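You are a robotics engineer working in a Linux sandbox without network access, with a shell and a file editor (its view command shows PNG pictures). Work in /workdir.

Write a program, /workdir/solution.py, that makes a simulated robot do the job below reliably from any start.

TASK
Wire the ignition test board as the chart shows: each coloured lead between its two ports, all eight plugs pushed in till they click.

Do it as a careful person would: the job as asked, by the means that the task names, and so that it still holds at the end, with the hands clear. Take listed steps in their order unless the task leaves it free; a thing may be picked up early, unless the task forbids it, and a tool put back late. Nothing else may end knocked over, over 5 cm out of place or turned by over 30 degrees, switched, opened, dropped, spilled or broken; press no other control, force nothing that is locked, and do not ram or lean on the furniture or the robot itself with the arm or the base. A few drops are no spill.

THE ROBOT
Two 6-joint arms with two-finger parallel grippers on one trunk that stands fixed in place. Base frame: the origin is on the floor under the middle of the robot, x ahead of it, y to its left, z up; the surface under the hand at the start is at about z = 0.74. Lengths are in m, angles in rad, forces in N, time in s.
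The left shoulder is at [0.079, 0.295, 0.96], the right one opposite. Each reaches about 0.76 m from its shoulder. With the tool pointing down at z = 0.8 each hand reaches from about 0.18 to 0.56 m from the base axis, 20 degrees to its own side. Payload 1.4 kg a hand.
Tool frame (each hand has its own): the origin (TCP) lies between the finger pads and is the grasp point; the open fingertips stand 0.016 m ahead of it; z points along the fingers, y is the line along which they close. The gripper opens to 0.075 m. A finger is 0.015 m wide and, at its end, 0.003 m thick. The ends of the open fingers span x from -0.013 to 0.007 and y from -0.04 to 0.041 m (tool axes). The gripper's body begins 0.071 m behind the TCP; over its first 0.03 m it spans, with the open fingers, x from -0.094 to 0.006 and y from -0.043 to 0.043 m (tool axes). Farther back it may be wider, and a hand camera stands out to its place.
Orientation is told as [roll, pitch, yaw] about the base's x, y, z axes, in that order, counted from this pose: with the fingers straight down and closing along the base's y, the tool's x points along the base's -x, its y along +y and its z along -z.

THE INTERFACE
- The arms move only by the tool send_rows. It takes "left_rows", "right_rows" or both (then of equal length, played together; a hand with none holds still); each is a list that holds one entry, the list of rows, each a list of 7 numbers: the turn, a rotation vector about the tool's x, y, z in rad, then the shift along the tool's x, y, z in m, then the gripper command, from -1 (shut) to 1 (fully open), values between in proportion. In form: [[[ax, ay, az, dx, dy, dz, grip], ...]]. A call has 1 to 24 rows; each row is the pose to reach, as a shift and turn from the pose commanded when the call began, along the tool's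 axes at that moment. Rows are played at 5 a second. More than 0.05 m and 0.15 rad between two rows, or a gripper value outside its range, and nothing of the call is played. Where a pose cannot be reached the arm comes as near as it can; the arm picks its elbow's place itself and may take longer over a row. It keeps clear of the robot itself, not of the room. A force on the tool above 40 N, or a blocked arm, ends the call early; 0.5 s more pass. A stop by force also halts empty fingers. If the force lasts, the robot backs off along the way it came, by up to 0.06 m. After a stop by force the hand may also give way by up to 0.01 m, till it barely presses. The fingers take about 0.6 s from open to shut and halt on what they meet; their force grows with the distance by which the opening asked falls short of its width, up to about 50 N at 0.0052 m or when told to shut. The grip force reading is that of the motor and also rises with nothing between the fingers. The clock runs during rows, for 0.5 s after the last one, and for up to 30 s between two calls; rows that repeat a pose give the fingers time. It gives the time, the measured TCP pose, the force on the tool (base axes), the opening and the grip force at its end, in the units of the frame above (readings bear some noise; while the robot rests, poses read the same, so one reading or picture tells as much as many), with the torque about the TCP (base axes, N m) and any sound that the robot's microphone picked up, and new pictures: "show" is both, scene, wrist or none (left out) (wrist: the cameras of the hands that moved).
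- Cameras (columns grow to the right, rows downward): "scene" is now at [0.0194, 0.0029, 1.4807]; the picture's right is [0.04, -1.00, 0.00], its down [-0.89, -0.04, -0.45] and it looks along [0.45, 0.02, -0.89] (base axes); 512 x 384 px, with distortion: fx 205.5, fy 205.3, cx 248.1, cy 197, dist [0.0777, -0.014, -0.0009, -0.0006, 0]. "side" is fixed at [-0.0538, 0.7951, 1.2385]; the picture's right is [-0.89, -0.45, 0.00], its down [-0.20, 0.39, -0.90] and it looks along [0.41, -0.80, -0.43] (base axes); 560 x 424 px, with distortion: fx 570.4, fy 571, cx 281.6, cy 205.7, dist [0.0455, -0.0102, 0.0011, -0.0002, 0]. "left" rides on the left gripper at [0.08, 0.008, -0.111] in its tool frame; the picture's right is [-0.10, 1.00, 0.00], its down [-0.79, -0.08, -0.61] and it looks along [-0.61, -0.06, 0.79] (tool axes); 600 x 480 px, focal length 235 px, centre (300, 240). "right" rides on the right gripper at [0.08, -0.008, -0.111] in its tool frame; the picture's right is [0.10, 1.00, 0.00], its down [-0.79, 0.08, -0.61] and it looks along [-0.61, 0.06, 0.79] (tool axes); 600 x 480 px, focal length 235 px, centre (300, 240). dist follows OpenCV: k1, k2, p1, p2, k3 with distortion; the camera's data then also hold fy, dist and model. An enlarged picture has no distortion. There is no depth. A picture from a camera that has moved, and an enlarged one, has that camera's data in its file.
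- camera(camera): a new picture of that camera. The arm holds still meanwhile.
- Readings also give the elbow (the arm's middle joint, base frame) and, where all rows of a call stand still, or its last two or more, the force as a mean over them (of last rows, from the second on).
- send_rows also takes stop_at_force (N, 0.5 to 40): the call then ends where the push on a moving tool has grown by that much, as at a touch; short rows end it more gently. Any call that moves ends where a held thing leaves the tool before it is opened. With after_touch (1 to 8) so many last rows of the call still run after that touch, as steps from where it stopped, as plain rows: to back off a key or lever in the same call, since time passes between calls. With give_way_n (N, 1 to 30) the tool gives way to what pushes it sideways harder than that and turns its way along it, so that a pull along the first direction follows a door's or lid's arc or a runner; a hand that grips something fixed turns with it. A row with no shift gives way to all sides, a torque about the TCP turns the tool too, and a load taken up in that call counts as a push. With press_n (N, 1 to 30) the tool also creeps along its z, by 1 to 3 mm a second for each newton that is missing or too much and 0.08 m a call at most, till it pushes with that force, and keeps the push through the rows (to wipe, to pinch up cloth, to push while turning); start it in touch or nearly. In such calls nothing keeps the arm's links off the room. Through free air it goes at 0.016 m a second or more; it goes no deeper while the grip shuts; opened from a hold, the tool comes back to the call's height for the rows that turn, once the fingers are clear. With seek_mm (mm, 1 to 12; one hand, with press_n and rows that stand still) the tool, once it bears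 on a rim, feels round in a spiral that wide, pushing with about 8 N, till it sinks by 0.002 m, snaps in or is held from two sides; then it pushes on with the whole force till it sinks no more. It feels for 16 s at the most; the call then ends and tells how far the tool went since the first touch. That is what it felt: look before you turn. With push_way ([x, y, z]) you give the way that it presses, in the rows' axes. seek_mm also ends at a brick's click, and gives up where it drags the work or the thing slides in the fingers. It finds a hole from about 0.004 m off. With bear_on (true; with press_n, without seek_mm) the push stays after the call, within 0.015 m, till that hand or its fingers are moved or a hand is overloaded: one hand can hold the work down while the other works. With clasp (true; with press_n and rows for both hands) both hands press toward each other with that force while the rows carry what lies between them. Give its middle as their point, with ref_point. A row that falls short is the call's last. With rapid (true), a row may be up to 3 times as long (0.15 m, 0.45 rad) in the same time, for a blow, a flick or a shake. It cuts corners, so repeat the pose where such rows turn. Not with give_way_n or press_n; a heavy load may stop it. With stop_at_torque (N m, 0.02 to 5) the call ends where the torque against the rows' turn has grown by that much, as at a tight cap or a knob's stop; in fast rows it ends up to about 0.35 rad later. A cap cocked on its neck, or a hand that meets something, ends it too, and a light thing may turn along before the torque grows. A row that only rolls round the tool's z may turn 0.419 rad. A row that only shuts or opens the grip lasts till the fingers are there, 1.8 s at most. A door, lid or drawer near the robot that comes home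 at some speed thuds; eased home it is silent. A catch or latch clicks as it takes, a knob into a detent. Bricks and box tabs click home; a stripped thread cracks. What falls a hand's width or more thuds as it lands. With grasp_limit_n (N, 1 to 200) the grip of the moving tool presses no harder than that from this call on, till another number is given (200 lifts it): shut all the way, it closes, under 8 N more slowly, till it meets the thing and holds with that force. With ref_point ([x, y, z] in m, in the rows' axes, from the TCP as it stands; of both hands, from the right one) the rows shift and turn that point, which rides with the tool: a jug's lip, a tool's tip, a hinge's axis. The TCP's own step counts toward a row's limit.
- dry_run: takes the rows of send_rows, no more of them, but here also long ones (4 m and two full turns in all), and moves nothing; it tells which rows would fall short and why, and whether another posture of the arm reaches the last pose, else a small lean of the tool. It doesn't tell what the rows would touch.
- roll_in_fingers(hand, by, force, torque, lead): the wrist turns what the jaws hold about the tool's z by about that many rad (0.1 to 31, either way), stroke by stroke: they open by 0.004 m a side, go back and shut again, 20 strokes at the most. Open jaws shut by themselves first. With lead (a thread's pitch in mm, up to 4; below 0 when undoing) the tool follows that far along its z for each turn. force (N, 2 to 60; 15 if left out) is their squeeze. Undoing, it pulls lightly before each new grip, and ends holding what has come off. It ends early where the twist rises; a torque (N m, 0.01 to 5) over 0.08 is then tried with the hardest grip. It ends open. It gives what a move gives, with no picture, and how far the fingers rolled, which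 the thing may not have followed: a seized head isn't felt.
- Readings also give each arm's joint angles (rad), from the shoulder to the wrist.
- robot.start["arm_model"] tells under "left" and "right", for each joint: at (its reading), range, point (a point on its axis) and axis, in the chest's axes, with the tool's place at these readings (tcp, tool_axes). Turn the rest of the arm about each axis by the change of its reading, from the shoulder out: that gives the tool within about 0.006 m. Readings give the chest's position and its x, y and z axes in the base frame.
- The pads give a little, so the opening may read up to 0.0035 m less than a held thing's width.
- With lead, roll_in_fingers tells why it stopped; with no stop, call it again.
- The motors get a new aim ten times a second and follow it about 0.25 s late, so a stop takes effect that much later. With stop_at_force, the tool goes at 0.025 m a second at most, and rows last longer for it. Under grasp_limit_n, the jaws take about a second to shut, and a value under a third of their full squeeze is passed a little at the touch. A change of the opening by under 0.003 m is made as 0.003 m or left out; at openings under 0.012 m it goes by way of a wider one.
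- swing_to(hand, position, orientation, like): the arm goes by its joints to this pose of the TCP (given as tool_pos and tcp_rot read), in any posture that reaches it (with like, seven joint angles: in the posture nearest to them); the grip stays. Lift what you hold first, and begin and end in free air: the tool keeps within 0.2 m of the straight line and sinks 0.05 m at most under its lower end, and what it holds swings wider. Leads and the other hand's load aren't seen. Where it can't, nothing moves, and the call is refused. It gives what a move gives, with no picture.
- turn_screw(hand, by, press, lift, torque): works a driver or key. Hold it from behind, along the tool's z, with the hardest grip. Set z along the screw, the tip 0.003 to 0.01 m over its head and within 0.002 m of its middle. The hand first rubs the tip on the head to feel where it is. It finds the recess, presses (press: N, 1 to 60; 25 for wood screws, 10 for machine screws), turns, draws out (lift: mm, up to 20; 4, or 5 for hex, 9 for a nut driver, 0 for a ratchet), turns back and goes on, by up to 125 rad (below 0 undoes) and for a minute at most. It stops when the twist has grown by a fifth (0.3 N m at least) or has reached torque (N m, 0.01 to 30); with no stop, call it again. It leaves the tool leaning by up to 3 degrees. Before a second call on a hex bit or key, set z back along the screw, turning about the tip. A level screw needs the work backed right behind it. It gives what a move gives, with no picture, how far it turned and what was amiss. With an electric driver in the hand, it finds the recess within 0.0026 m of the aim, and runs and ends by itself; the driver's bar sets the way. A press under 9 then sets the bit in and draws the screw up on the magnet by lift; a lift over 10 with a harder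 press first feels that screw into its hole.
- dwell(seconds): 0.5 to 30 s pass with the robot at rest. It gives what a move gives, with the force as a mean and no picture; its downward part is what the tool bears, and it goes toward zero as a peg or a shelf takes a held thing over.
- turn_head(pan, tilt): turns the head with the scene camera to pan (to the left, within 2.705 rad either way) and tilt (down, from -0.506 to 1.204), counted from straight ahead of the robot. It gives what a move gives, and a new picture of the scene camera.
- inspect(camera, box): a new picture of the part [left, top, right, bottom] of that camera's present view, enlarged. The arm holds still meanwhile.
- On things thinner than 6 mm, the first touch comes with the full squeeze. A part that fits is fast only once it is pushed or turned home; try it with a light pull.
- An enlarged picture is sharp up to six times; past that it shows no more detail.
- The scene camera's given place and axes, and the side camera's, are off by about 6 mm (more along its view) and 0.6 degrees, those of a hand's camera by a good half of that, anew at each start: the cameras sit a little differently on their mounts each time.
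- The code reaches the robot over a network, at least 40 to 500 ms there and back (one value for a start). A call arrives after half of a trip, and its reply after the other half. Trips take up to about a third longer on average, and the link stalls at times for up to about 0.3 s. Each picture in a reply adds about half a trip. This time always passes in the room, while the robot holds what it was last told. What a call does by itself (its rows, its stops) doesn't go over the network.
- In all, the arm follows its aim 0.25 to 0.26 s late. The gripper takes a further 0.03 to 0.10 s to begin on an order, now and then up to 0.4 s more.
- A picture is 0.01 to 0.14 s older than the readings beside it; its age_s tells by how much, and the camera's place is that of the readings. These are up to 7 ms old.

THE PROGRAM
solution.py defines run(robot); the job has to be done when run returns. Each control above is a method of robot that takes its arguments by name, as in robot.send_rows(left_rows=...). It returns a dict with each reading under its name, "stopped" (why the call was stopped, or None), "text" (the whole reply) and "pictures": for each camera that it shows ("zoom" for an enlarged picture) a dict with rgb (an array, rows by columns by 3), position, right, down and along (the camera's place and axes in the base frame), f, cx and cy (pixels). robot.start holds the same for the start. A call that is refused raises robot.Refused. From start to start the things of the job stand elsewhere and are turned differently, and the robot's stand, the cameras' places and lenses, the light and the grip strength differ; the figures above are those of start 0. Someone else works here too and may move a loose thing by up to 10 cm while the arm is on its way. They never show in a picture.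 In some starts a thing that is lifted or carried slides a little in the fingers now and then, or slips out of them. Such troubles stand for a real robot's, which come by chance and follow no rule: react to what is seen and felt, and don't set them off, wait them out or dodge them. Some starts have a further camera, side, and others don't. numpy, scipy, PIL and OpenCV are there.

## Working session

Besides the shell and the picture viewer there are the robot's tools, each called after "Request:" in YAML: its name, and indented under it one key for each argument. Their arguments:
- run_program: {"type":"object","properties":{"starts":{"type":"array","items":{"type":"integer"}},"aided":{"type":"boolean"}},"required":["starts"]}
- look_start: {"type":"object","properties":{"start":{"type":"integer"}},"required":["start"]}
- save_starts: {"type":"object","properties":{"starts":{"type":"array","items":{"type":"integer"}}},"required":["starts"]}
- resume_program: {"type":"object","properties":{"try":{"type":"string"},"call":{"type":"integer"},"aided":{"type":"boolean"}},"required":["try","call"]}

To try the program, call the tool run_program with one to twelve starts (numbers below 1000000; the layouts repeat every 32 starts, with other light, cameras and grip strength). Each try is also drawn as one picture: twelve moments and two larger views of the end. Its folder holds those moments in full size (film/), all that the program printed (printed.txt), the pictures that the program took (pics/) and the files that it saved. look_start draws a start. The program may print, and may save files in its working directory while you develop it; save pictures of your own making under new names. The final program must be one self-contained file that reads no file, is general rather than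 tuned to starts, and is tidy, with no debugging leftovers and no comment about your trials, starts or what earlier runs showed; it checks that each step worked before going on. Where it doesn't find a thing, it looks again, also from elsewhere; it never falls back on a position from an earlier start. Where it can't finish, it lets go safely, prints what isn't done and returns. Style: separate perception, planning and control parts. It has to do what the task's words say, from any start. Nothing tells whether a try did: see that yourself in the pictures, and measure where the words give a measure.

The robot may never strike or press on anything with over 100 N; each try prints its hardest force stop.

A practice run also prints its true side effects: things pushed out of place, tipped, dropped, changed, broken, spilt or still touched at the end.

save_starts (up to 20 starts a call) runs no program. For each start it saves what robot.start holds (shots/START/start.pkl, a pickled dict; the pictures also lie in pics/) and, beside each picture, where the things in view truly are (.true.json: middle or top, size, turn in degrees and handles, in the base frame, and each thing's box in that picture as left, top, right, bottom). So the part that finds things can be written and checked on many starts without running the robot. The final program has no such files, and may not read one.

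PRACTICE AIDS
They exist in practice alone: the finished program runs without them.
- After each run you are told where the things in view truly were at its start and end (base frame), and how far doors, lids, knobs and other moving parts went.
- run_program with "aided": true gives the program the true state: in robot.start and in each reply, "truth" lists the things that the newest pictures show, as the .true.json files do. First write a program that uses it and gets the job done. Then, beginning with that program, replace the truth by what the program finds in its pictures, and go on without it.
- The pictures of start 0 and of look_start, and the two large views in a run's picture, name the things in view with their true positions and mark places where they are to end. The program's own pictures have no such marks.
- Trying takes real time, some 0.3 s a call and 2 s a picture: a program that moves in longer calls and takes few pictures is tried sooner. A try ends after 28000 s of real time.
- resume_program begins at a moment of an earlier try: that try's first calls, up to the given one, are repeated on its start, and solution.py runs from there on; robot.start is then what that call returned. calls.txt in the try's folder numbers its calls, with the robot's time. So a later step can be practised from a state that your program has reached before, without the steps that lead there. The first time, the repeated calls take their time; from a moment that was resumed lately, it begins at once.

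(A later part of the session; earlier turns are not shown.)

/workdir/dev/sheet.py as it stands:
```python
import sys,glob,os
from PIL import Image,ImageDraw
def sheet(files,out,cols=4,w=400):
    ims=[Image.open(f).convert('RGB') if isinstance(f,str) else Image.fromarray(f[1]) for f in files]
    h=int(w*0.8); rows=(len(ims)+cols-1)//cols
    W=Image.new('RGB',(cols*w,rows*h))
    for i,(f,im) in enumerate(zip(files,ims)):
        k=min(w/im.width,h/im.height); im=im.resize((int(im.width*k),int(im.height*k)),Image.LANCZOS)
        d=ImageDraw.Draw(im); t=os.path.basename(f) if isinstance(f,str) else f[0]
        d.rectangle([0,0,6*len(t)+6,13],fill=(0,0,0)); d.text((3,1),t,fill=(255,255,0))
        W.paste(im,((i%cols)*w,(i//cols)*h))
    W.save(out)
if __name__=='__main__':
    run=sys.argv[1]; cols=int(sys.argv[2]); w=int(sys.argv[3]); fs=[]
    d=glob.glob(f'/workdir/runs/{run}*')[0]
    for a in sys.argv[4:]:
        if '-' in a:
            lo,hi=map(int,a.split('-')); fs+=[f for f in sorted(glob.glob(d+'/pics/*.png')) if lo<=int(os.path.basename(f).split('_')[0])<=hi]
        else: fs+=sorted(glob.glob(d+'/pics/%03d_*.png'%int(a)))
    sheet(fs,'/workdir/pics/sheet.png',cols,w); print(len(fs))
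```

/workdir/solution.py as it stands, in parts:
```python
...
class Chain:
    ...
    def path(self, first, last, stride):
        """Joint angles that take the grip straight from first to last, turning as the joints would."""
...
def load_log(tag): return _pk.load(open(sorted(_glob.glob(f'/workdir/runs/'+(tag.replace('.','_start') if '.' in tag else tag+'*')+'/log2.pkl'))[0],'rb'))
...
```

```bash
cd /workdir && ls runs | tail -8 && ls runs/023_start4 && cat runs/023_start4/trace.txt | cut -c1-170 | sed -n 1,140p
```

```text
021_start3
021_start4
021_start7
022_start4
023_start0
023_start1
023_start4
023_start7
calls.txt
film
film.png
log2.pkl
pics
printed.txt
solution.py
trace.txt
  2 fingers None
  4 fingers [2.4 2.0 -3.5]
  6 fingers [0.1 0.6 -4.8]
 12 CHOOSE t=9 right green D 1.44 [-91.8 -166.2 -33.6] hd-92 dip-0 truth-err[-0.5 -0.1 0.4] dip0 lean33 roll0 c0.0 crowd [0.0, 0.0, 1.0, 0.0, 0.0, 0.0, 0.0, 1.0]
 14  loc  err[5.8 -7.7 -0.7][0.7 -0.3 -3.6]
 15  plug [-90.7 -166.2 -33.8] hd-92 dip-2 sh0.97 truth-err[0.6 -0.1 0.4] dip0 miss [-7.7 3.4 -56.0]
 15  replan lean33 roll0 c0.0
 17  plug [-90.9 -164.2 -33.8] hd-92 dip-1 sh0.94 truth-err[0.4 1.9 0.3] dip0 miss [-0.4 0.5 -22.1]
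 17  replan lean33 roll-0 c0.0
 19  plug [-90.9 -164.7 -34.2] hd-92 dip-1 sh0.94 truth-err[0.4 1.5 -0.1] dip0 miss [-1.1 0.5 -9.7]
 21  plug [-90.9 -164.1 -34.1] hd-92 dip-1 sh0.96 truth-err[0.4 2.1 0.0] dip0 miss [-1.4 -0.5 -0.6]
 22  grip 0.0 0.0107
 24  held out10.0 deep5.3 y0.1 lean36.1 yaw0.0 sh0.95 w10.7 truth-err[1.0 1.5 0.2] dip-1
 26  loc tip[7.0 -10.1 26.2] tilt[-1.5 1.9] err[3.1 -3.8 -5.5][2.4 1.5 -0.4]
 27  held out10.1 deep3.6 y0.1 lean34.6 yaw-0.4 sh0.89 w10.7 truth-err[1.3 0.4 -0.1] dip88
 29  loc tip[-0.3 1.4 5.5] tilt[-0.4 0.1]
 31  loc tip[-0.9 1.3 3.7] tilt[-0.4 0.1]
 33  loc tip[0.2 1.0 2.3] tilt[-0.5 -0.0]
 34  held out10.2 deep3.4 y0.2 lean34.1 yaw-0.4 sh0.91 w10.7 truth-err[2.3 -0.7 -1.0] dip89
 36  loc tip[-0.3 -0.8 -1.9] tilt[-1.5 -0.1]
 37  press 5 [1.3, -0.1, 2.1] [-1.7 -0.9 -0.6]
 38  press 9 [4.6, 1.7, 6.1] [-2.8 0.2 -3.5]
 39  press 13 [-2.0, -0.5, 13.2] [-4.9 1.0 -2.7]
 40 TXT ['heard: snap', 'stopped in row 1 (right hand): the arm was blocked; the commanded pose is now the measured one']
 40  press 16 [0.3, -0.6, 0.8] [-0.4 -0.8 -2.0]
 41  press -0 [-0.4, -0.7, 1.7] [-0.7 0.0 -2.0]
 42  loc tip[-0.7 -0.0 -14.7] tilt[-1.5 0.1]
 43  grip 0.021 0.0205
 47 CHOOSE t=56 right green 5 -29.75 [-60.3 64.1 -24.3] hd109 dip37 truth-err[-2.3 -0.5 4.1] dip20 lean33 roll-6 c0.1 crowd [0.0, 0.0, 0.3, 0.0, 0.0, 0.0, 0.0]
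 49  loc  err[8.6 -6.2 -2.1][0.3 1.1 -3.1]
 50  plug [-60.7 71.1 -17.0] hd114 dip82 sh0.56 truth-err[-1.5 2.9 9.2] dip20 miss [9.3 9.3 -28.4]
 50  replan lean33 roll-30 c0.4
 52 plug None 0.37
 52  plug [-61.8 69.3 -21.2] hd10 dip42 sh0.56 truth-err[1.9 1.0 6.9] dip20 miss [-0.4 0.4 -24.3]
 52  replan lean47 roll65 c1.5
 55 plug None 0.37
 55 plug None 0.25
 55 SETBACK lost sight of the green plug
 59 CHOOSE t=82 left green 5 -29.67 [-69.1 64.1 -22.6] hd108 dip42 truth-err[-3.0 -0.7 6.5] dip17 lean33 roll-0 c0.0 crowd [0.0, 0.0, 0.2, 0.0, 0.0, 0.0, 0.0]
 61  loc  err[5.4 1.0 0.5][-2.3 -0.3 0.5]
 62  plug [-65.5 74.8 -17.6] hd149 dip65 sh0.48 truth-err[-0.1 7.1 10.2] dip17 miss [22.1 -1.9 -40.5]
 62  replan lean33 roll-0 c0.0
 64 plug None 0.28
 64  plug [-71.3 70.0 -25.8] hd128 dip12 sh0.48 truth-err[-7.4 5.6 6.0] dip17 miss [14.9 -10.5 -24.2]
 66  plug [-68.5 71.1 -29.1] hd126 dip10 sh0.85 truth-err[-4.4 6.7 2.9] dip17 miss [-7.5 -6.4 -28.6]
 68  plug [-58.6 62.1 -23.1] hd125 dip15 sh0.82 truth-err[5.7 -2.3 8.4] dip17 miss [-32.3 -0.6 -24.6]
 68  replan lean5 roll-0 c8.2
 70  plug [-59.7 61.1 -28.5] hd123 dip15 sh0.84 truth-err[1.7 -1.1 3.0] dip17 miss [2.9 -4.7 -7.3]
 72  plug [-60.7 59.3 -29.5] hd122 dip17 sh0.78 truth-err[1.8 -3.0 1.7] dip17 miss [-3.2 -2.8 -5.0]
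 74  plug [-61.2 58.4 -29.4] hd122 dip17 sh0.83 truth-err[1.3 -3.9 1.8] dip17 miss [0.1 -2.1 -7.3]
 76  plug [-61.1 58.5 -29.6] hd123 dip17 sh0.83 truth-err[1.4 -3.8 1.7] dip17 miss [-0.2 0.1 -4.4]
 78  plug [-61.3 58.7 -29.4] hd123 dip16 sh0.83 truth-err[1.2 -3.6 1.9] dip17 miss [-1.7 0.8 -0.4]
 79  grip 0.0 0.0101
 81  held out9.7 deep5.7 y-0.1 lean4.0 yaw-0.0 sh0.93 w10.1 truth-err[2.1 -0.1 2.0] dip16
 81 REST [-105.9 37.4 -12.4] [-0.49 0.85 -0.21]
 83  loc  err[4.2 1.2 0.1][-2.4 0.1 0.3]
 85  grip 0.025 0.025
 89 CHOOSE t=124 right green 5 -27.36 [-106.3 48.9 -20.2] hd124 dip49 truth-err[-3.0 -1.0 5.3] dip25 lean33 roll0 c0.0 crowd [0.0, 0.0, 1.0, 0.0, 0.0, 0.0, 0.0]
 91  loc  err[7.8 -5.7 -3.1][0.3 0.9 -3.1]
 92  plug [-98.2 49.7 -30.1] hd133 dip16 sh0.75 truth-err[3.4 -3.2 -1.7] dip24 miss [12.5 16.9 -61.2]
 92  replan lean33 roll-6 c0.1
 94  plug [-104.3 50.9 -32.7] hd134 dip21 sh0.88 truth-err[-2.6 -2.1 -4.8] dip24 miss [5.3 -0.9 -18.4]
 96  plug [-104.2 53.5 -32.3] hd133 dip23 sh0.94 truth-err[-2.3 0.4 -4.7] dip24 miss [5.8 1.6 -21.0]
 98  plug [-103.8 53.5 -31.6] hd133 dip24 sh0.94 truth-err[-1.9 0.5 -4.0] dip24 miss [3.3 -1.1 -22.9]
 98  replan lean33 roll0 c0.0
100  plug [-103.2 51.8 -31.6] hd133 dip23 sh0.90 truth-err[-1.4 -1.3 -3.9] dip24 miss [-3.5 0.4 -9.3]
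102  plug [-103.6 51.3 -31.7] hd133 dip23 sh0.88 truth-err[-1.8 -1.8 -4.0] dip24 miss [0.7 -0.9 -9.0]
104  plug [-103.8 51.3 -31.8] hd133 dip23 sh0.92 truth-err[-2.0 -1.8 -4.1] dip24 miss [-1.3 0.6 0.4]
105  grip 0.0 0.0101
107  held out10.1 deep6.1 y0.1 lean32.8 yaw-0.1 sh0.92 w10.1 truth-err[-2.8 -2.0 -4.6] dip23
109  loc tip[7.0 -2.5 21.0] tilt[-1.4 -0.2] err[4.1 -4.5 -7.0][2.0 1.4 -0.1]
110  held out10.2 deep4.5 y0.2 lean31.4 yaw0.0 sh0.93 w10.1 truth-err[1.3 -0.3 -0.2] dip89
112  loc tip[-2.4 -1.6 7.2] tilt[-0.3 0.4]
114  loc tip[-1.4 0.6 5.4] tilt[-0.5 0.1]
116  loc tip[-1.0 0.8 5.3] tilt[-0.6 0.1]
118  loc tip[-0.3 1.0 3.8] tilt[-0.7 -0.0]
119  held out10.2 deep4.3 y0.2 lean30.9 yaw-0.1 sh0.88 w10.1 truth-err[2.1 -0.3 -0.7] dip89
121  loc tip[-0.0 -0.0 -2.2] tilt[-1.6 -0.5]
122  press 5 [-0.7, 0.1, 6.5] [-0.7 0.6 -1.5]
123  press 9 [-0.6, 0.2, 8.8] [-1.1 -0.7 -2.6]
124  press 13 [0.9, 0.4, 11.6] [-3.6 1.0 -1.5]
125 TXT ['heard: snap', 'stopped in row 1 (right hand): the arm was blocked; the commanded pose is now the measured one']
125  press 16 [3.1, 0.6, -3.2] [-0.5 0.7 -1.2]
126  press -0 [1.1, 0.9, -1.1] [0.9 -1.4 -0.4]
127  loc tip[-0.4 -0.1 -14.6] tilt[-1.9 -0.8]
128  grip 0.021 0.0211
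132 CHOOSE t=173 left white C 1.56 [-162.0 203.2 -33.7] hd98 dip0 truth-err[-0.4 -0.0 0.3] dip0 lean33 roll-0 c0.0 crowd [0.0, 0.0, 1.0, 0.0, 0.0, 0.0]
134  loc  err[1.9 -0.7 -6.6][-2.8 -0.9 2.0]
135  plug [-161.5 203.6 -34.1] hd97 dip-1 sh0.96 truth-err[0.3 0.4 0.0] dip0 miss [-1.9 3.4 -52.3]
135  replan lean33 roll0 c0.0
137  plug [-161.3 200.8 -34.0] hd97 dip-1 sh0.96 truth-err[0.5 -2.4 0.0] dip0 miss [-9.7 7.8 -17.7]
139  plug [-161.2 200.4 -33.5] hd97 dip-0 sh0.98 truth-err[0.6 -2.8 0.5] dip0 miss [4.8 -4.4 -17.5]
139  replan lean33 roll-0 c0.0
141  plug [-160.7 200.5 -33.7] hd97 dip-1 sh0.98 truth-err[1.0 -2.7 0.4] dip0 miss [0.0 -0.3 -9.3]
143  plug [-160.8 200.4 -33.8] hd97 dip-1 sh0.94 truth-err[1.0 -2.8 0.3] dip0 miss [-0.3 -0.1 -0.9]
144  grip 0.0 0.0107
146  held out10.9 deep5.4 y-0.0 lean34.7 yaw-0.6 sh0.90 w10.7 truth-err[0.6 -0.4 0.8] dip0
148  loc tip[2.9 4.4 36.8] tilt[0.9 0.7] err[0.7 -1.7 2.3][-1.8 -0.7 -1.5]
149  held out10.9 deep4.7 y-0.2 lean33.6 yaw0.0 sh0.88 w10.7 truth-err[0.6 0.6 -0.3] dip89
151  loc tip[1.5 -2.4 7.8] tilt[-0.2 0.2]
153  loc tip[-1.2 -1.1 2.5] tilt[-0.2 0.3]
155  loc tip[1.5 0.2 2.2] tilt[-0.5 0.3]
157  loc tip[-0.4 1.3 4.2] tilt[-0.2 0.2]
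159  loc tip[0.6 0.4 3.2] tilt[-0.4 0.3]
160  held out11.0 deep3.0 y-0.2 lean32.0 yaw-0.3 sh0.86 w10.7 truth-err[1.4 0.5 -1.0] dip89
162  loc tip[-0.4 0.1 -1.6] tilt[-2.4 0.1]
163  press 5 [1.2, 0.5, 3.2] [-0.8 -0.8 -0.1]
164  press 9 [1.5, -1.1, 7.3] [-2.1 -0.5 -4.3]
165  press 13 [-2.1, 0.9, 17.5] [-3.9 -0.8 -1.9]
166 TXT ['heard: snap', 'stopped in row 1 (left hand): the arm was blocked; the commanded pose is now the measured one']
166  press 16 [-0.2, 0.6, 0.7] [0.3 0.2 -1.6]
167  press -0 [2.5, -1.4, -1.0] [-0.0 -1.6 -0.8]
168  loc tip[-0.4 0.1 -14.7] tilt[-2.6 -0.0]
169  grip 0.021 0.0205
173  stands white True 0.6
173 CHOOSE t=221 right white 1 -29.71 [-109.0 -29.8 -19.4] hd-121 dip53 truth-err[-1.4 0.2 3.9] dip36 lean33 roll0 c0.0 crowd [0.0, 0.0, 0.0, 0.0, 0.0]
175  loc  err[3.6 -8.8 -1.1][0.9 2.1 -2.3]
176  plug [-104.9 -28.9 -24.4] hd-132 dip27 sh0.88 truth-err[1.2 0.2 0.9] dip36 miss [5.4 -3.8 -65.8]
176  replan lean33 roll0 c0.0
178  plug [-108.3 -30.2 -26.2] hd-133 dip30 sh0.89 truth-err[-2.2 -0.9 -1.1] dip36 miss [5.0 2.0 -21.2]
180  plug [-106.4 -30.7 -25.7] hd-133 dip33 sh0.90 truth-err[-0.3 -1.3 -0.9] dip36 miss [2.4 -1.5 -21.3]
180  replan lean33 roll-0 c0.0
182  plug [-107.1 -30.6 -25.8] hd-133 dip35 sh0.93 truth-err[-0.8 -1.1 -1.2] dip36 miss [2.1 0.3 -9.0]
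184  plug [-107.4 -30.4 -25.7] hd-133 dip36 sh0.93 truth-err[-1.1 -0.9 -1.2] dip36 miss [1.1 0.4 -8.5]
186  plug [-108.0 -28.9 -25.8] hd-133 dip36 sh0.95 truth-err[-1.7 0.7 -1.3] dip36 miss [-2.4 0.2 -0.9]
187  grip 0.0 0.0103
189  held out9.5 deep5.7 y-0.0 lean36.1 yaw-0.0 sh0.92 w10.3 truth-err[-0.8 -0.1 -1.0] dip34
191  loc tip[9.8 -0.6 21.1] tilt[-2.0 -0.7] err[4.0 -8.0 -8.8][1.2 2.2 -0.4]
192  held out9.5 deep5.4 y0.0 lean35.9 yaw0.1 sh0.90 w10.1 truth-err[0.2 -0.0 -0.0] dip87
194  loc tip[-0.5 1.3 8.7] tilt[-0.3 0.5]
196  loc tip[-0.2 1.4 3.0] tilt[-0.6 0.2]
198  loc tip[-0.4 0.7 4.1] tilt[-0.7 0.3]
199  held out9.5 deep5.4 y-0.0 lean35.6 yaw-0.0 sh0.89 w10.1 truth-err[0.3 0.5 0.0] dip89
201  loc tip[-0.6 0.6 -1.5] tilt[-1.3 -0.2]
202  press 5 [3.0, 3.4, 2.0] [-1.2 -1.3 -0.7]
203  press 9 [2.8, 1.3, 7.1] [-2.9 -0.0 -3.7]
204 TXT ['stopped in row 3 (right hand): the arm was blocked; the commanded pose is now the measured one']
204  press 13 [0.2, -2.7, 1.5] [-0.1 -0.6 3.8]
205 TXT ['heard: snap', 'stopped in row 4 (right hand): the arm was blocked; the commanded pose is now the measured one']
205  press 16 [-1.5, -1.8, 1.8] [0.3 -0.4 -0.8]
```

View /workdir/start0/pics/000_side.png

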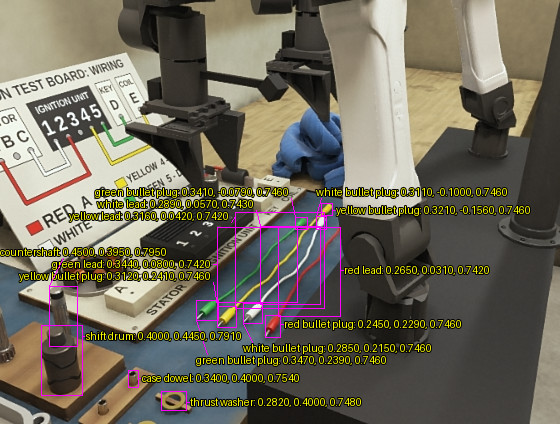

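```bash
cd /workdir && python3 dev/pics.py 023.4:45,49,50,52,61,62 3 520 && cat dev/fits.py
```

```text
import sys; sys.path.insert(0,'/workdir'); sys.path.insert(0,'/workdir/dev')
import solution as S, numpy as np, cv2
from sheet import sheet
tag=sys.argv[1]; want=[int(x) for x in sys.argv[2].split(',')]
cols=int(sys.argv[3]) if len(sys.argv)>3 else 3; w=int(sys.argv[4]) if len(sys.argv)>4 else 420
S.VERBOSE=True; S.print=lambda *a,**k:None
S.run(None,resume=(tag,max(want)))
out=[]
for n,view,plug,held in S.ST['fits']:
    if n in want:
        im=cv2.resize(view.rgb.astype(np.uint8),None,fx=2,fy=2)
        for p in view.project(S.plug_outline(view,plug,held)[0]): cv2.circle(im,(int(p[0]*2),int(p[1]*2)),2,(255,0,255),-1)
        out.append((str(n),im))
sheet(out,'/workdir/dev/out.png',cols,w)
```

View /workdir/dev/out.png

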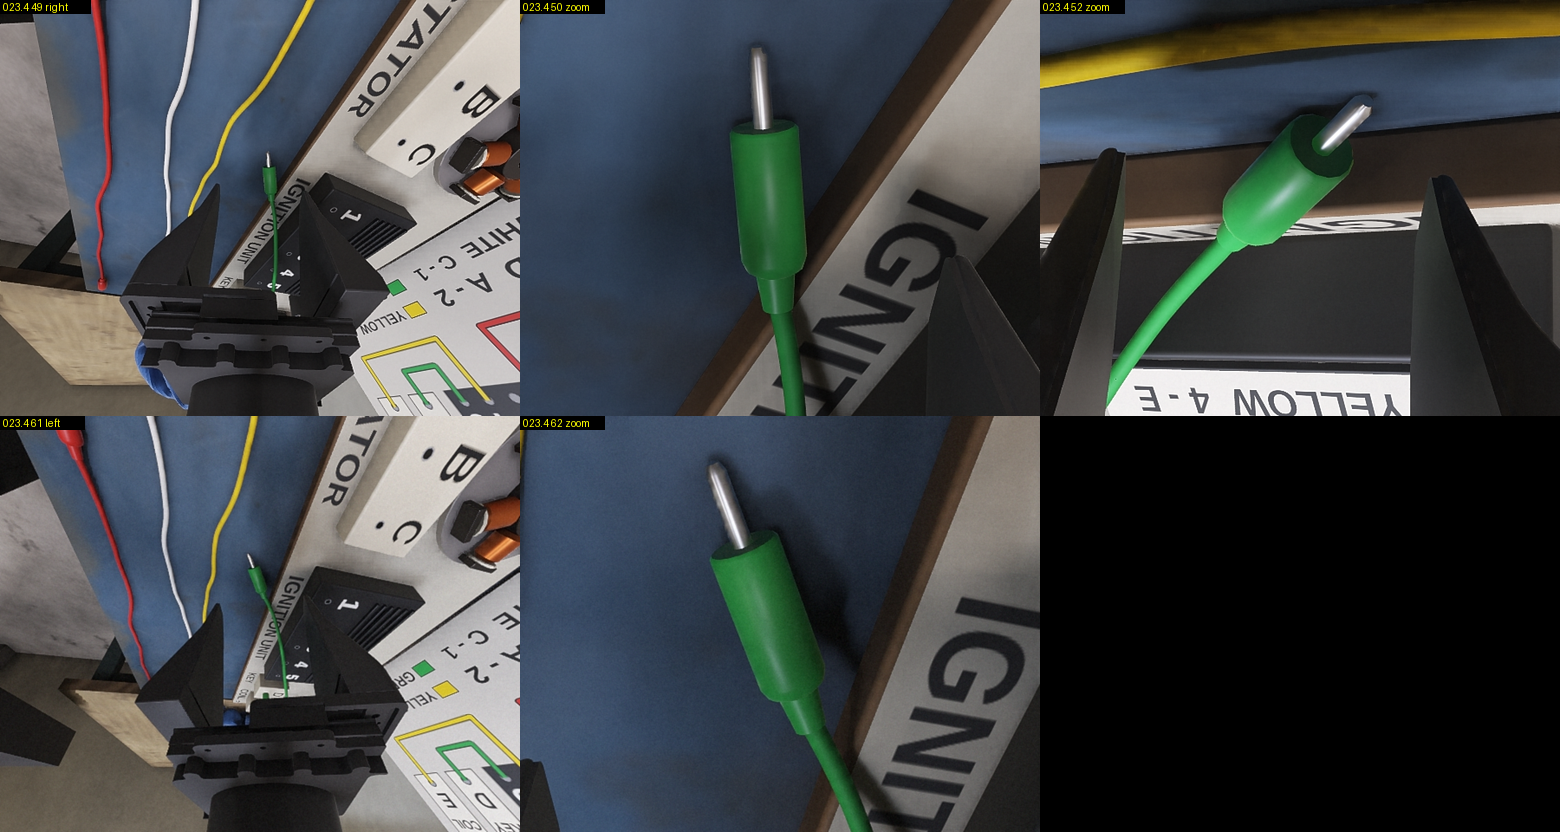

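```bash
cd /workdir && awk '$1>=240 && $1<=430' runs/023_start4/trace.txt | grep -vE "press|loc tip" | cut -c1-150 | sed 's/truth-err/te/' | grep -vE "plug .*sh0.9.*miss" 
```

```text
241 TXT ['stopped in row 2 (right hand): the arm was blocked; the commanded pose is now the measured one']
242 TXT ['heard: snap', 'stopped in row 4 (right hand): the arm was blocked; the commanded pose is now the measured one']
244  NOLOC tip[-1.4 -1.5 -14.4] tilt[-0.9 0.9] err[3.1 -2.6 -4.8][2.8 1.2 -0.5]
245  grip 0.021 0.0205
249  stands white True 0.71
249  stands white True 0.56
249 CHOOSE t=311 left yellow 4 -29.69 [-80.5 67.0 -25.1] hd94 dip36 te[-2.4 -2.3 5.5] dip3 lean33 roll-0 c0.0 crowd [0.0, 0.0, 0.0]
251  loc  err[5.7 -0.1 -0.7][-2.2 -0.2 1.0]
252  plug [-75.3 68.3 -34.0] hd114 dip4 sh0.89 te[0.9 -0.4 -0.4] dip3 miss [15.4 13.4 -62.0]
252  replan lean5 roll-12 c8.4
254  plug [-73.3 65.5 -31.7] hd113 dip4 sh0.76 te[2.9 -3.1 1.9] dip3 miss [-3.6 8.7 -21.7]
256  plug [-71.5 67.2 -31.3] hd113 dip4 sh0.75 te[4.7 -1.5 2.3] dip3 miss [3.0 2.3 -24.0]
256  replan lean5 roll-12 c8.3
258  plug [-72.5 65.8 -31.4] hd113 dip4 sh0.84 te[3.6 -2.9 2.1] dip3 miss [-1.4 -1.4 -8.0]
260  plug [-72.7 64.6 -31.4] hd113 dip4 sh0.84 te[3.4 -4.0 2.1] dip3 miss [-0.8 -0.2 -1.9]
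262  plug [-72.9 64.2 -31.3] hd113 dip4 sh0.79 te[3.3 -4.4 2.3] dip3 miss [-0.4 -0.4 -1.9]
263  grip 0.0 0.0103
265  held out11.2 deep4.7 y-0.2 lean3.6 yaw-0.2 sh0.91 w10.3 te[2.1 -1.7 3.6] dip1
265 REST [-101.0 53.7 -11.2] [-0.33 0.92 -0.21]
267  loc  err[4.5 0.5 -0.1][-2.3 -0.0 0.4]
269  grip 0.025 0.0252
273  stands white True 0.71
273  stands white True 0.53
273 CHOOSE t=344 right yellow 4 -29.31 [-106.9 58.5 -21.8] hd97 dip44 te[-3.9 -1.3 8.2] dip0 lean33 roll-30 c0.5 crowd [0.0, 0.0, 0.0]
275  loc  err[7.0 -7.1 -4.5][0.6 1.3 -2.4]
276  replan lean5 roll-0 c8.2
278  replan lean5 roll-0 c8.2
283  grip 0.0 0.0101
285  held out10.8 deep5.1 y0.0 lean4.4 yaw-0.6 sh0.94 w10.1 te[-4.8 -2.3 -5.1] dip-1
285 REST [-148.5 33.9 -11.2] [-0.49 0.85 -0.21]
287  loc  err[8.2 -5.4 -2.2][0.3 0.8 -3.2]
289  grip 0.025 0.0251
293  stands white True 0.7
293  stands white True 0.6
293 CHOOSE t=372 left yellow 4 -29.69 [-152.5 35.0 -18.4] hd107 dip58 te[-3.9 -1.0 10.6] dip0 lean33 roll0 c0.0 crowd [0.0, 0.0, 0.0]
295  loc  err[4.2 0.7 1.7][-2.2 -0.3 0.1]
296  plug [-144.6 36.1 -34.2] hd138 dip-0 sh0.89 te[0.6 1.0 -0.1] dip0 miss [30.9 17.1 -65.1]
296  replan lean-8 roll0 c8.5
298  plug [-143.8 34.4 -30.7] hd138 dip0 sh0.85 te[1.4 -0.7 3.2] dip0 miss [-3.2 -1.3 -19.2]
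298  replan lean-8 roll-0 c8.5
300  plug [-144.1 33.6 -30.3] hd138 dip0 sh0.89 te[1.0 -1.5 3.7] dip0 miss [-1.7 0.6 -8.3]
302  plug [-143.0 34.5 -30.4] hd138 dip0 sh0.88 te[2.1 -0.6 3.6] dip0 miss [-0.2 0.4 -2.3]
306  plug [-144.2 33.7 -30.4] hd138 dip0 sh0.89 te[0.9 -1.4 3.6] dip0 miss [2.7 -1.2 -10.6]
308  plug [-144.0 33.5 -30.3] hd138 dip0 sh0.87 te[1.1 -1.5 3.7] dip0 miss [1.6 -0.4 -7.7]
310  plug [-144.1 33.4 -30.4] hd138 dip0 sh0.89 te[1.0 -1.7 3.6] dip0 miss [-0.3 0.7 -2.2]
311  grip 0.0 0.0101
313  held out11.0 deep4.0 y-0.2 lean-6.3 yaw-0.8 sh0.92 w10.1 te[0.5 0.4 3.8] dip-2
313 REST [-125.7 -5.5 -11.7] [-0.45 0.78 -0.43]
315  loc  err[3.7 1.8 0.8][-2.1 0.1 -0.1]
317  grip 0.025 0.0251
321  stands white True 0.72
321  stands white True 0.57
321 CHOOSE t=409 right yellow None -17.8 [-132.2 4.6 -33.6] hd161 dip-1 te[0.8 -0.5 0.5] dip0 lean5 roll-0 c8.2 crowd [0.0, 0.0, 0.0]
323  loc  err[7.1 -5.5 1.1][0.2 1.1 -3.3]
324  plug [-132.7 5.0 -34.3] hd159 dip1 sh0.87 te[0.3 0.1 -0.4] dip0 miss [-3.7 1.7 -58.9]
324  replan lean15 roll0 c8.0
326  replan lean15 roll-0 c8.0
328  plug [-136.2 6.0 -35.4] hd160 dip1 sh0.89 te[-3.2 1.0 -1.6] dip0 miss [-0.5 -0.2 -9.8]
334  plug [-135.5 4.7 -35.7] hd159 dip1 sh0.88 te[-2.5 -0.3 -1.8] dip0 miss [0.3 -0.9 -2.2]
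335  grip 0.0 0.0101
337  held out12.0 deep5.0 y0.1 lean16.0 yaw-0.3 sh0.99 w10.0 te[-2.5 0.4 -1.3] dip-1
337 REST [-130.6 3.0 -7.9] [-0.50 0.87 -0.04]
339  loc  err[7.8 -4.9 0.1][0.4 1.1 -3.2]
341  grip 0.025 0.0251
345  stands white True 0.69
345  stands white True 0.56
345 CHOOSE t=441 right yellow None -15.3 [-132.2 11.1 -33.4] hd158 dip-3 te[0.9 -0.8 0.9] dip0 lean5 roll-0 c8.2 crowd [0.0, 0.0, 0.0]
347  loc  err[7.7 -5.0 1.3][0.2 1.2 -3.3]
348  plug [-132.8 11.5 -34.5] hd156 dip1 sh0.88 te[0.3 -0.2 -0.6] dip0 miss [-8.1 3.2 -55.4]
348  replan lean15 roll-0 c8.0
350  plug [-134.0 10.8 -35.0] hd156 dip1 sh0.87 te[-0.9 -0.9 -1.0] dip0 miss [1.2 -0.6 -21.3]
350  replan lean15 roll0 c8.0
352  plug [-134.6 10.8 -34.8] hd156 dip1 sh0.86 te[-1.5 -0.9 -0.8] dip0 miss [0.8 -0.3 -9.9]
354  plug [-135.8 12.8 -34.8] hd156 dip1 sh0.87 te[-2.6 1.1 -0.9] dip0 miss [0.3 -0.2 -1.8]
356  plug [-135.6 12.0 -34.9] hd156 dip1 sh0.83 te[-2.4 0.3 -1.0] dip0 miss [0.4 -0.1 -3.1]
358  plug [-135.6 12.5 -34.9] hd156 dip1 sh0.89 te[-2.4 0.8 -1.0] dip0 miss [-0.6 1.2 -0.9]
359  grip 0.0 0.0107
361  held out11.0 deep5.2 y0.0 lean15.8 yaw-0.2 sh0.97 w10.7 te[-1.8 -0.0 -1.1] dip-2
361 REST [-145.8 -49.0 -8.6] [-0.64 0.77 -0.04]
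363  loc  err[5.8 -2.5 1.3][0.5 1.2 -3.3]
365  grip 0.025 0.0246
369  stands white True 0.68
369  stands white True 0.6
369 CHOOSE t=472 left yellow None -17.5 [-155.2 -38.8 -33.4] hd180 dip-2 te[0.5 0.2 0.8] dip0 lean-8 roll0 c8.5 crowd [0.0, 0.0, 0.0]
371  loc  err[2.9 -2.0 -1.1][-2.3 0.5 0.9]
372  plug [-155.7 -39.0 -33.5] hd179 dip-0 sh0.89 te[-0.1 0.1 0.5] dip0 miss [-8.6 1.5 -50.4]
372  replan lean-8 roll0 c8.5
374  plug [-156.2 -40.8 -34.1] hd179 dip-0 sh0.87 te[-0.5 -1.8 -0.1] dip0 miss [1.4 0.6 -25.1]
374  replan lean-8 roll0 c8.5
376  plug [-156.3 -41.5 -34.1] hd179 dip-0 sh0.89 te[-0.7 -2.4 -0.1] dip0 miss [-1.4 -1.4 -6.5]
380  plug [-156.2 -41.8 -34.0] hd179 dip-0 sh0.89 te[-0.6 -2.7 0.0] dip0 miss [-0.6 -0.6 -2.3]
381  grip 0.0 0.01
383  held out10.6 deep3.9 y-0.1 lean-6.9 yaw-0.3 sh0.89 w10.0 te[-0.4 -0.3 0.9] dip-1
383 REST [-183.9 -68.4 -12.1] [-0.69 0.58 -0.43]
385  loc  err[3.2 0.4 -1.4][-1.8 0.9 0.1]
387  grip 0.025 0.025
391  stands white True 0.7
391  stands white True 0.6
391 CHOOSE t=504 right yellow 4 -29.82 [-199.6 -58.3 -16.2] hd-163 dip66 te[-3.4 2.0 12.5] dip0 lean33 roll-0 c0.0 crowd [0.0, 0.0, 0.0]
392 TXT ["right hand out of reach, approached as far as the arm can: row 14 (row 14: the arm would meet the robot's body; short by 0.004 m and 0.0 rad
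393  loc  err[4.2 -7.4 -0.4][1.2 2.7 -1.6]
394  plug [-191.8 -60.9 -31.5] hd179 dip-1 sh0.85 te[0.9 0.2 2.6] dip0 miss [24.4 0.3 -71.6]
394  replan lean25 roll-0 c1.0
396  plug [-199.1 -65.2 -37.3] hd-178 dip-7 sh0.87 te[-6.4 -4.4 -2.6] dip0 miss [6.9 -3.2 -33.1]
398  replan lean25 roll-6 c1.4
403  grip 0.0 0.0107
405  held out10.0 deep5.1 y0.1 lean29.2 yaw0.2 sh0.95 w10.7 te[-7.0 -3.9 -5.1] dip-2
408  held out9.9 deep4.8 y0.0 lean29.1 yaw0.3 sh0.91 w10.7 te[1.4 -0.3 0.3] dip87
415  held out9.9 deep4.6 y0.1 lean29.1 yaw0.1 sh0.90 w10.7 te[2.0 0.2 -0.9] dip88
422 TXT ['stopped in row 3 (right hand): the arm was blocked; the commanded pose is now the measured one']
423 TXT ['heard: snap', 'stopped in row 4 (right hand): the arm was blocked; the commanded pose is now the measured one']
425  NOLOC tip[-1.3 0.3 -14.5] tilt[-0.5 -0.5] err[5.5 -7.4 -7.8][1.9 1.7 0.2]
426  grip 0.021 0.0205
430  stands white True 0.72
430  stands white True 0.59
430 CHOOSE t=551 left red A 3.76 [-199.0 150.8 -34.0] hd89 dip0 te[-0.4 -0.4 0.0] dip0 lean33 roll0 c0.0 crowd [0.0, 0.0]
```

```bash
cd /workdir && awk '$1>=505 && $1<=560' runs/023_start7/trace.txt | cut -c1-150 | sed 's/truth-err/te/; s/the commanded pose is now the measured one//'; echo; grep -E "press|snap|blocked" runs/023_start1/trace.txt | sed 's/the commanded pose is now the measured one//' | awk '{if($2=="press") printf "%s:p%s%s ", $1,$3,$6; else if($0~/snap/) printf "SNAP%s ", ($0~/blocked/?"b":""); else printf "blk "; if($3=="-0") print ""}'
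```

```text
506  loc tip[1.5 -0.5 1.6] tilt[0.3 -0.9]
508  loc tip[1.2 -0.4 4.0] tilt[0.1 -0.9]
509  held out9.8 deep1.6 y0.1 lean28.9 yaw-0.3 sh0.78 w10.2 te[3.2 1.2 -1.0] dip89
511  loc tip[-1.2 -1.2 -1.1] tilt[-0.0 -1.0]
512  press 5 [0.4, -0.3, 5.2] [-0.5 -0.5 -3.6]
513  press 9 [-0.1, 0.0, 9.6] [-3.4 1.8 -2.9]
514  press 13 [-3.0, -2.2, 14.6] [-4.3 0.2 -4.0]
515 TXT ['stopped in row 1 (right hand): the arm was blocked; ']
515  press 16 [-0.9, -0.4, 0.5] [-0.5 0.8 1.1]
516 TXT ['stopped in row 5 (right hand): the arm was blocked; ']
516  press 20 [1.0, -1.4, -1.0] [-1.2 0.4 1.8]
517 TXT ['stopped in row 6 (right hand): the arm was blocked; ']
517  press 24 [-3.0, -3.9, 4.5] [-1.1 -0.2 1.9]
518 TXT ['stopped in row 7 (right hand): the arm was blocked; ']
518  press 29 [-7.5, -7.1, 9.1] [-1.3 0.6 0.9]
519  press -0 [1.7, -1.9, 2.8] [-1.7 2.7 -0.0]
520  loc tip[-1.9 0.2 -11.1] tilt[-0.5 -3.3]
521  held out9.7 deep2.3 y0.1 lean27.8 yaw-0.1 sh0.44 w9.9 te[1.6 0.3 -0.2] dip88
523  loc tip[3.5 0.3 -10.9] tilt[-5.1 -5.2]
524  held out9.2 deep2.3 y0.1 lean26.3 yaw-0.0 sh0.45 w9.9 te[-0.1 -0.0 -0.6] dip86
526  loc tip[3.3 0.2 -10.1] tilt[-2.9 -2.9]
528  loc tip[2.7 0.1 -10.2] tilt[-2.7 -2.6]
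530  loc tip[2.9 0.2 -10.1] tilt[-2.6 -2.5]
532  loc tip[2.9 0.3 -10.1] tilt[-2.9 -2.5]
534  loc tip[1.9 0.8 -11.9] tilt[-6.7 -2.5]
535 TXT ['stopped in row 2 (right hand): the force on the tool passed its limit at 42 N (the readings are from after the stop); the commanded pose is 
535 SETBACK the right arm was stopped on its way
535 REST [-130.3 -67.4 -8.9] [-0.62 0.74 0.27]
538  loc tip[141.7 -74.3 -5.0] tilt[-36.7 43.4] err[0.2 -9.7 -0.7][-0.2 1.7 2.6]
540  grip 0.025 0.0251
544  stands white True 0.73
544  stands white True 0.6
544 CHOOSE t=887 right yellow 4 -29.69 [-138.0 -46.8 -28.0] hd-100 dip27 te[-0.4 0.1 1.3] dip19 lean33 roll-0 c0.0 crowd [0.0]
546  loc  err[4.6 -13.6 -1.4][-2.2 2.7 2.3]
547  plug [-136.3 -46.7 -30.6] hd-104 dip20 sh0.83 te[0.8 -0.0 -0.7] dip19 miss [9.5 -6.0 -61.9]
547  replan lean33 roll12 c0.1
549  plug [-141.1 -46.4 -31.7] hd-104 dip19 sh0.85 te[-3.9 0.2 -1.7] dip19 miss [5.4 0.2 -28.5]
551  plug [-141.1 -47.2 -32.1] hd-103 dip19 sh0.87 te[-3.9 -0.6 -2.0] dip19 miss [0.7 -2.1 -21.3]
551  replan lean33 roll12 c0.1
553  plug [-140.7 -48.6 -32.4] hd-104 dip19 sh0.85 te[-3.5 -2.0 -2.3] dip19 miss [0.2 -2.3 -10.1]
555  plug [-140.6 -48.4 -32.5] hd-104 dip19 sh0.85 te[-3.4 -1.8 -2.4] dip19 miss [1.2 0.3 -8.8]
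557  plug [-141.5 -48.4 -32.7] hd-103 dip20 sh0.81 te[-4.2 -1.8 -2.7] dip19 miss [-0.0 0.4 -0.4]
558  grip 0.0 0.0102
560  held out12.2 deep5.7 y-0.1 lean34.0 yaw-0.4 sh0.91 w10.2 te[-2.5 -0.3 -1.2] dip18

41:p52.2] 42:p95.9] 43:p1315.6] SNAPb 44:p16-1.6] 45:p-0-2.1] 
102:p54.8] 103:p97.8] blk 104:p130.4] SNAPb 105:p16-3.7] 106:p-0-0.8] 
155:p53.1] 156:p96.5] blk 157:p132.6] blk 158:p16-0.1] SNAPb 159:p207.5] 160:p-0-2.4] 
195:p54.5] 196:p97.8] blk 197:p131.7] SNAPb 198:p160.7] 199:p-0-0.4] 
231:p52.0] 232:p97.2] blk 233:p132.9] blk 234:p162.7] SNAPb 235:p20-1.1] 236:p-04.8] 
295:p52.5] blk 296:p91.0] blk 297:p131.1] blk 298:p16-0.1] SNAPb 299:p20-0.8] 300:p-01.0] 
375:p54.9] blk 376:p90.7] blk 377:p130.7] SNAPb 378:p16-0.8] 379:p-0-0.7] 
```

```bash
cd /workdir && grep -E "NOLOC" runs/023_start*/trace.txt | cut -c6-110 && python3 dev/pics.py 023.4:244,425 023.7:382,478 2 600
```

```text
023_start0/trace.txt:219  NOLOC  err[2.8 3.5 1.2][1.0 -0.8 -0.3]
023_start1/trace.txt:338  NOLOC tip[1.8 7.4 116.4] tilt[1.1 0.8] err[-23.7 3.1 0.1][-0.7 -0.3 -1.4]
023_start1/trace.txt:340  NOLOC tip[7.7 16.8 208.7] tilt[1.5 1.2] err[-24.4 4.4 0.3][-0.7 -0.3 -1.4]
023_start1/trace.txt:342  NOLOC tip[12.9 26.0 299.9] tilt[2.1 1.8] err[-25.1 5.7 0.4][-0.7 -0.3 -1.4]
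023_start1/trace.txt:465  NOLOC  err[-20.4 3.9 -0.8][-0.6 -0.2 -1.7]
023_start1/trace.txt:475  NOLOC  err[-17.3 9.1 8.4][-1.4 -1.6 0.2]
023_start1/trace.txt:481  NOLOC  err[-18.1 9.3 4.6][-1.4 -1.6 0.2]
023_start1/trace.txt:491  NOLOC  err[-12.2 6.2 0.8][1.2 -2.1 0.6]
023_start4/trace.txt:244  NOLOC tip[-1.4 -1.5 -14.4] tilt[-0.9 0.9] err[3.1 -2.6 -4.8][2.8 1.2 -0.5]
023_start4/trace.txt:425  NOLOC tip[-1.3 0.3 -14.5] tilt[-0.5 -0.5] err[5.5 -7.4 -7.8][1.9 1.7 0.2]
023_start7/trace.txt: 12  NOLOC  err[0.0 0.0 0.0][0.0 0.0 0.0]
023_start7/trace.txt:318  NOLOC tip[7.7 10.6 119.1] tilt[-0.9 0.8] err[7.9 -2.5 -8.2][-4.3 2.4 2.2]
023_start7/trace.txt:320  NOLOC tip[13.6 22.2 216.6] tilt[-1.4 1.4] err[12.6 4.6 -6.7][-4.3 2.4 2.2]
023_start7/trace.txt:322  NOLOC tip[19.2 34.5 318.8] tilt[-1.7 2.2] err[17.5 11.9 -5.1][-4.3 2.4 2.2]
023_start7/trace.txt:382  NOLOC tip[1.5 7.5 -1.6] tilt[1.6 0.7] err[-2.1 -5.9 -13.6][-3.8 3.1 2.4]
023_start7/trace.txt:384  NOLOC tip[5.0 11.5 1.3] tilt[1.5 1.4] err[-1.8 -5.8 -13.1][-3.8 3.1 2.4]
023_start7/trace.txt:392  NOLOC tip[-0.1 -1.0 6.1] tilt[-0.4 -0.2] err[-2.4 -7.0 -14.0][-3.9 3.3 1.6]
023_start7/trace.txt:398  NOLOC tip[1.9 1.3 3.6] tilt[-1.2 0.5] err[-2.9 -5.9 -13.5][-3.9 3.2 2.1]
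023_start7/trace.txt:400  NOLOC tip[5.4 3.8 8.4] tilt[-1.3 1.3] err[-2.5 -5.7 -13.1][-3.9 3.2 2.1]
023_start7/trace.txt:402  NOLOC tip[8.2 5.8 13.2] tilt[-1.4 2.2] err[-2.2 -5.5 -12.7][-3.9 3.2 2.1]
023_start7/trace.txt:415  NOLOC  err[8.3 -11.0 1.4][-2.2 3.7 1.0]
023_start7/trace.txt:434  NOLOC tip[1.4 5.6 1.1] tilt[-0.3 -0.7] err[-2.3 -6.5 -15.3][-4.2 3.2 2.1]
023_start7/trace.txt:436  NOLOC tip[4.0 8.8 5.7] tilt[-0.5 0.3] err[-1.9 -6.2 -14.9][-4.2 3.2 2.1]
023_start7/trace.txt:438  NOLOC tip[6.5 11.5 10.3] tilt[-0.5 1.1] err[-1.5 -6.0 -14.5][-4.2 3.2 2.1]
023_start7/trace.txt:450  NOLOC  err[8.3 -11.0 1.3][-2.2 3.7 1.0]
023_start7/trace.txt:478  NOLOC tip[0.9 0.5 -14.1] tilt[-1.2 -0.1] err[-2.4 -7.9 -13.5][-3.8 3.2 2.4]
```

View /workdir/dev/out.png

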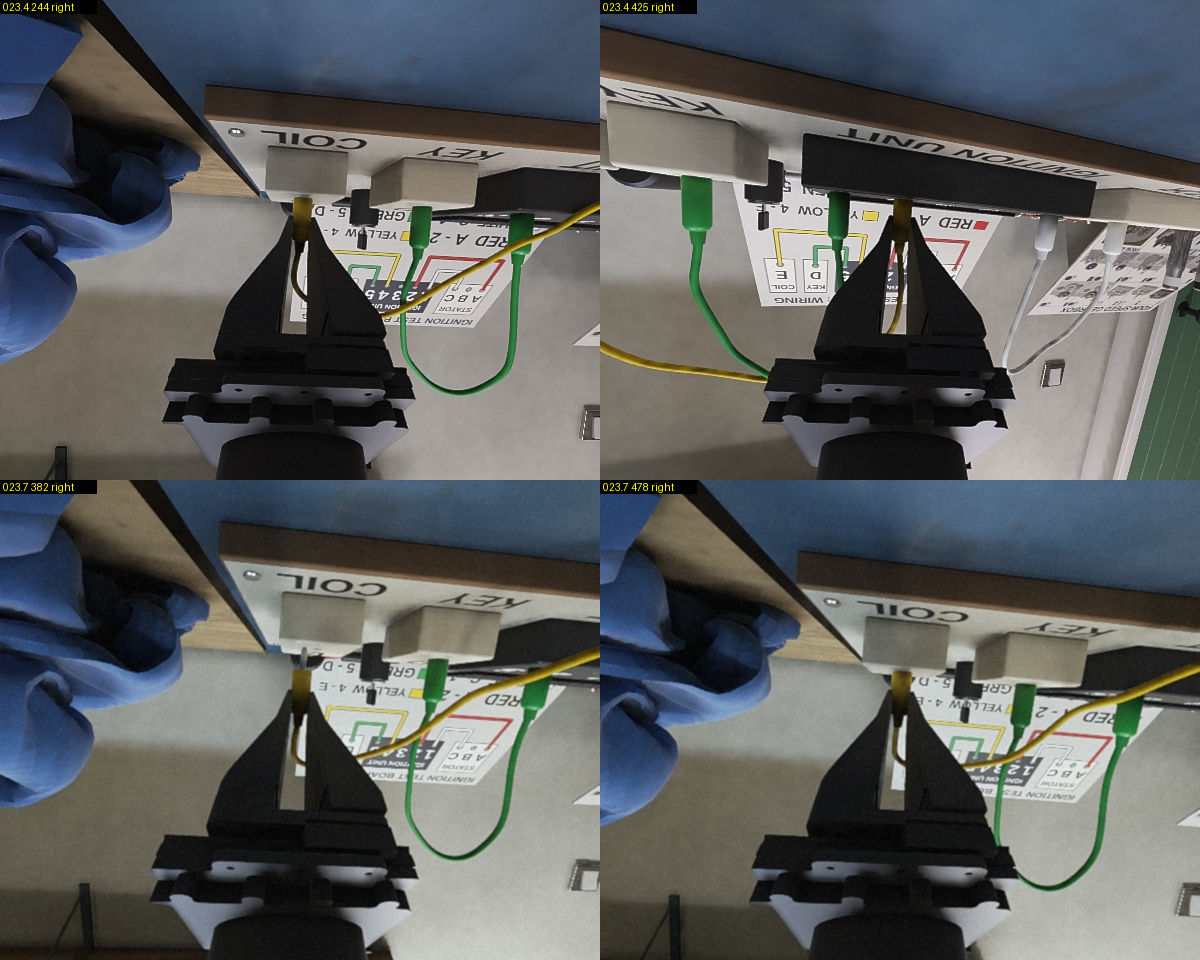

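```bash
cd /workdir && python3 - <<'E'
import sys; sys.path.insert(0,'/workdir')
import solution as S, numpy as np
L=S.load_log('023.7')
for n in (513,514,515,516,517):
    name,kw,r=L[n]; rows=np.array(kw['right_rows'][0]); print(n,len(rows),np.round(rows[-1],3), r['t'], r['right_tool_pos'],r['right_tcp_rot'])
print(L[515][2]['text'])
L=S.load_log('023.1')
for n in (295,296,297,298,299):
    name,kw,r=L[n]; h=[k for k in kw][0]; rows=np.array(kw[h][0]); print(n,len(rows),np.round(rows[-1],3), r['t'],r['stopped'])
for t,n in (('023.4',392),):
    print(S.load_log(t)[n][2]['text'][:900])
E
```

```text
513 3 [ 0.009  0.113 -0.036  0.043 -0.006  0.    -1.   ] 836.1 [0.4589, 0.036, 0.8186] [0.134, -1.094, 0.263]
514 2 [ 0.01   0.113 -0.034  0.039 -0.006 -0.001 -1.   ] 837.5 [0.4579, 0.0352, 0.8143] [0.127, -1.086, 0.274]
515 1 [ 0.007  0.086 -0.025  0.028 -0.004 -0.001 -1.   ] 839.2 [0.4618, 0.0352, 0.82] [0.124, -1.108, 0.269]
516 5 [ 0.043  0.568 -0.196  0.171 -0.043 -0.057 -1.   ] 841.8 [0.4609, 0.0348, 0.8202] [0.108, -1.112, 0.298]
517 6 [ 0.061  0.685 -0.21   0.2   -0.051 -0.077 -1.   ] 844.5 [0.4606, 0.0344, 0.8201] [0.111, -1.107, 0.305]
t: 839.2
left_tool_pos: [0.3583, 0.4649, 1.041]
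left_tcp_rot: [0.08, -0.986, 0.485]
left_ft_force: [0.5, 1.0, 0.1]
left_wrist_torque: [0.01, 0.02, -0.05]
left_grip_width: 0.0251
left_grip_force: 0.0
left_joint angles: [-0.457, -0.415, 0.0, 2.192, 0.38, 1.676, 0.016]
left_elbow: [-0.0181, 0.2619, 1.201]
right_tool_pos: [0.4618, 0.0352, 0.82]
right_tcp_rot: [0.124, -1.108, 0.269]
right_ft_force: [-0.9, -0.4, 0.5]
right_wrist_torque: [0.03, 0.03, -0.05]
right_grip_width: 0.0102
right_grip_force: 51.9
right_joint angles: [0.782, 0.66, 0.0, 2.073, -0.675, 1.906, 0.234]
right_elbow: [0.1889, -0.1719, 1.1689]
right joints allow a turn about the tool's z of: [1.745, -2.269]
chest position: [0.0001, -0.0001, 0.9599]
chest axes: [[1.0, 0.0, 0.0], [0.0, 1.0, 0.0], [0.0, 0.0, 1.0]]
head pan, tilt: [0.002, 1.051]
stops so far: 14, the hardest at 40 N
stopped in row 1 (right hand): the arm was blocked; the commanded pose is now the measured one
295 3 [ 0.016  0.149 -0.053  0.052 -0.011 -0.008 -1.   ] 386.4 None
296 3 [ 0.013  0.117 -0.041  0.043 -0.008 -0.002 -1.   ] 388.2 stopped in row 3 (right hand): the arm was blocked; the commanded pose is now the measured one
297 7 [ 0.061  0.336 -0.13   0.114 -0.034 -0.022 -1.   ] 390.8 stopped in row 7 (right hand): the arm was blocked; the commanded pose is now the measured one
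298 4 [ 0.074  0.433 -0.156  0.14  -0.04  -0.035 -1.   ] 392.9 stopped in row 4 (right hand): the arm was blocked; the commanded pose is now the measured one
299 5 [ 0.092  0.557 -0.193  0.172 -0.052 -0.054 -1.   ] 395.2 stopped in row 5 (right hand): the arm was blocked; the commanded pose is now the measured one
t: 509.1
left_tool_pos: [0.3437, 0.4616, 1.0491]
left_tcp_rot: [0.093, -0.969, 0.483]
left_ft_force: [-0.6, -1.4, -0.5]
left_wrist_torque: [-0.02, 0.0, 0.04]
left_grip_width: 0.025
left_grip_force: 0.1
left_joint angles: [-0.464, -0.461, 0.0, 2.173, 0.461, 1.679, 0.01]
left_elbow: [-0.027, 0.2561, 1.1972]
right_tool_pos: [0.2901, -0.1068, 0.8162]
right_tcp_rot: [-0.044, -0.553, 0.319]
right_ft_force: [0.6, 0.9, 1.1]
right_wrist_torque: [-0.04, 0.03, -0.02]
right_grip_width: 0.0595
right_grip_force: 0.1
right_joint angles: [0.796, 0.089, 0.0, 2.498, 0.07, 1.854, 0.417]
right_elbow: [0.09, -0.2691, 1.2231]
right hand out of reach, approached as far as the arm can: row 14 (row 14: the arm would meet the robot's body; short by 0.004 m and 0.0 rad)
right joints allow a turn about the tool's z of: [0.0, -1.92]
chest position: [-0.0, -0.0001, 0.9598]
chest axes: [[1.0, 0.0, 0.0], [0.0, 1.0, 0.0
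```

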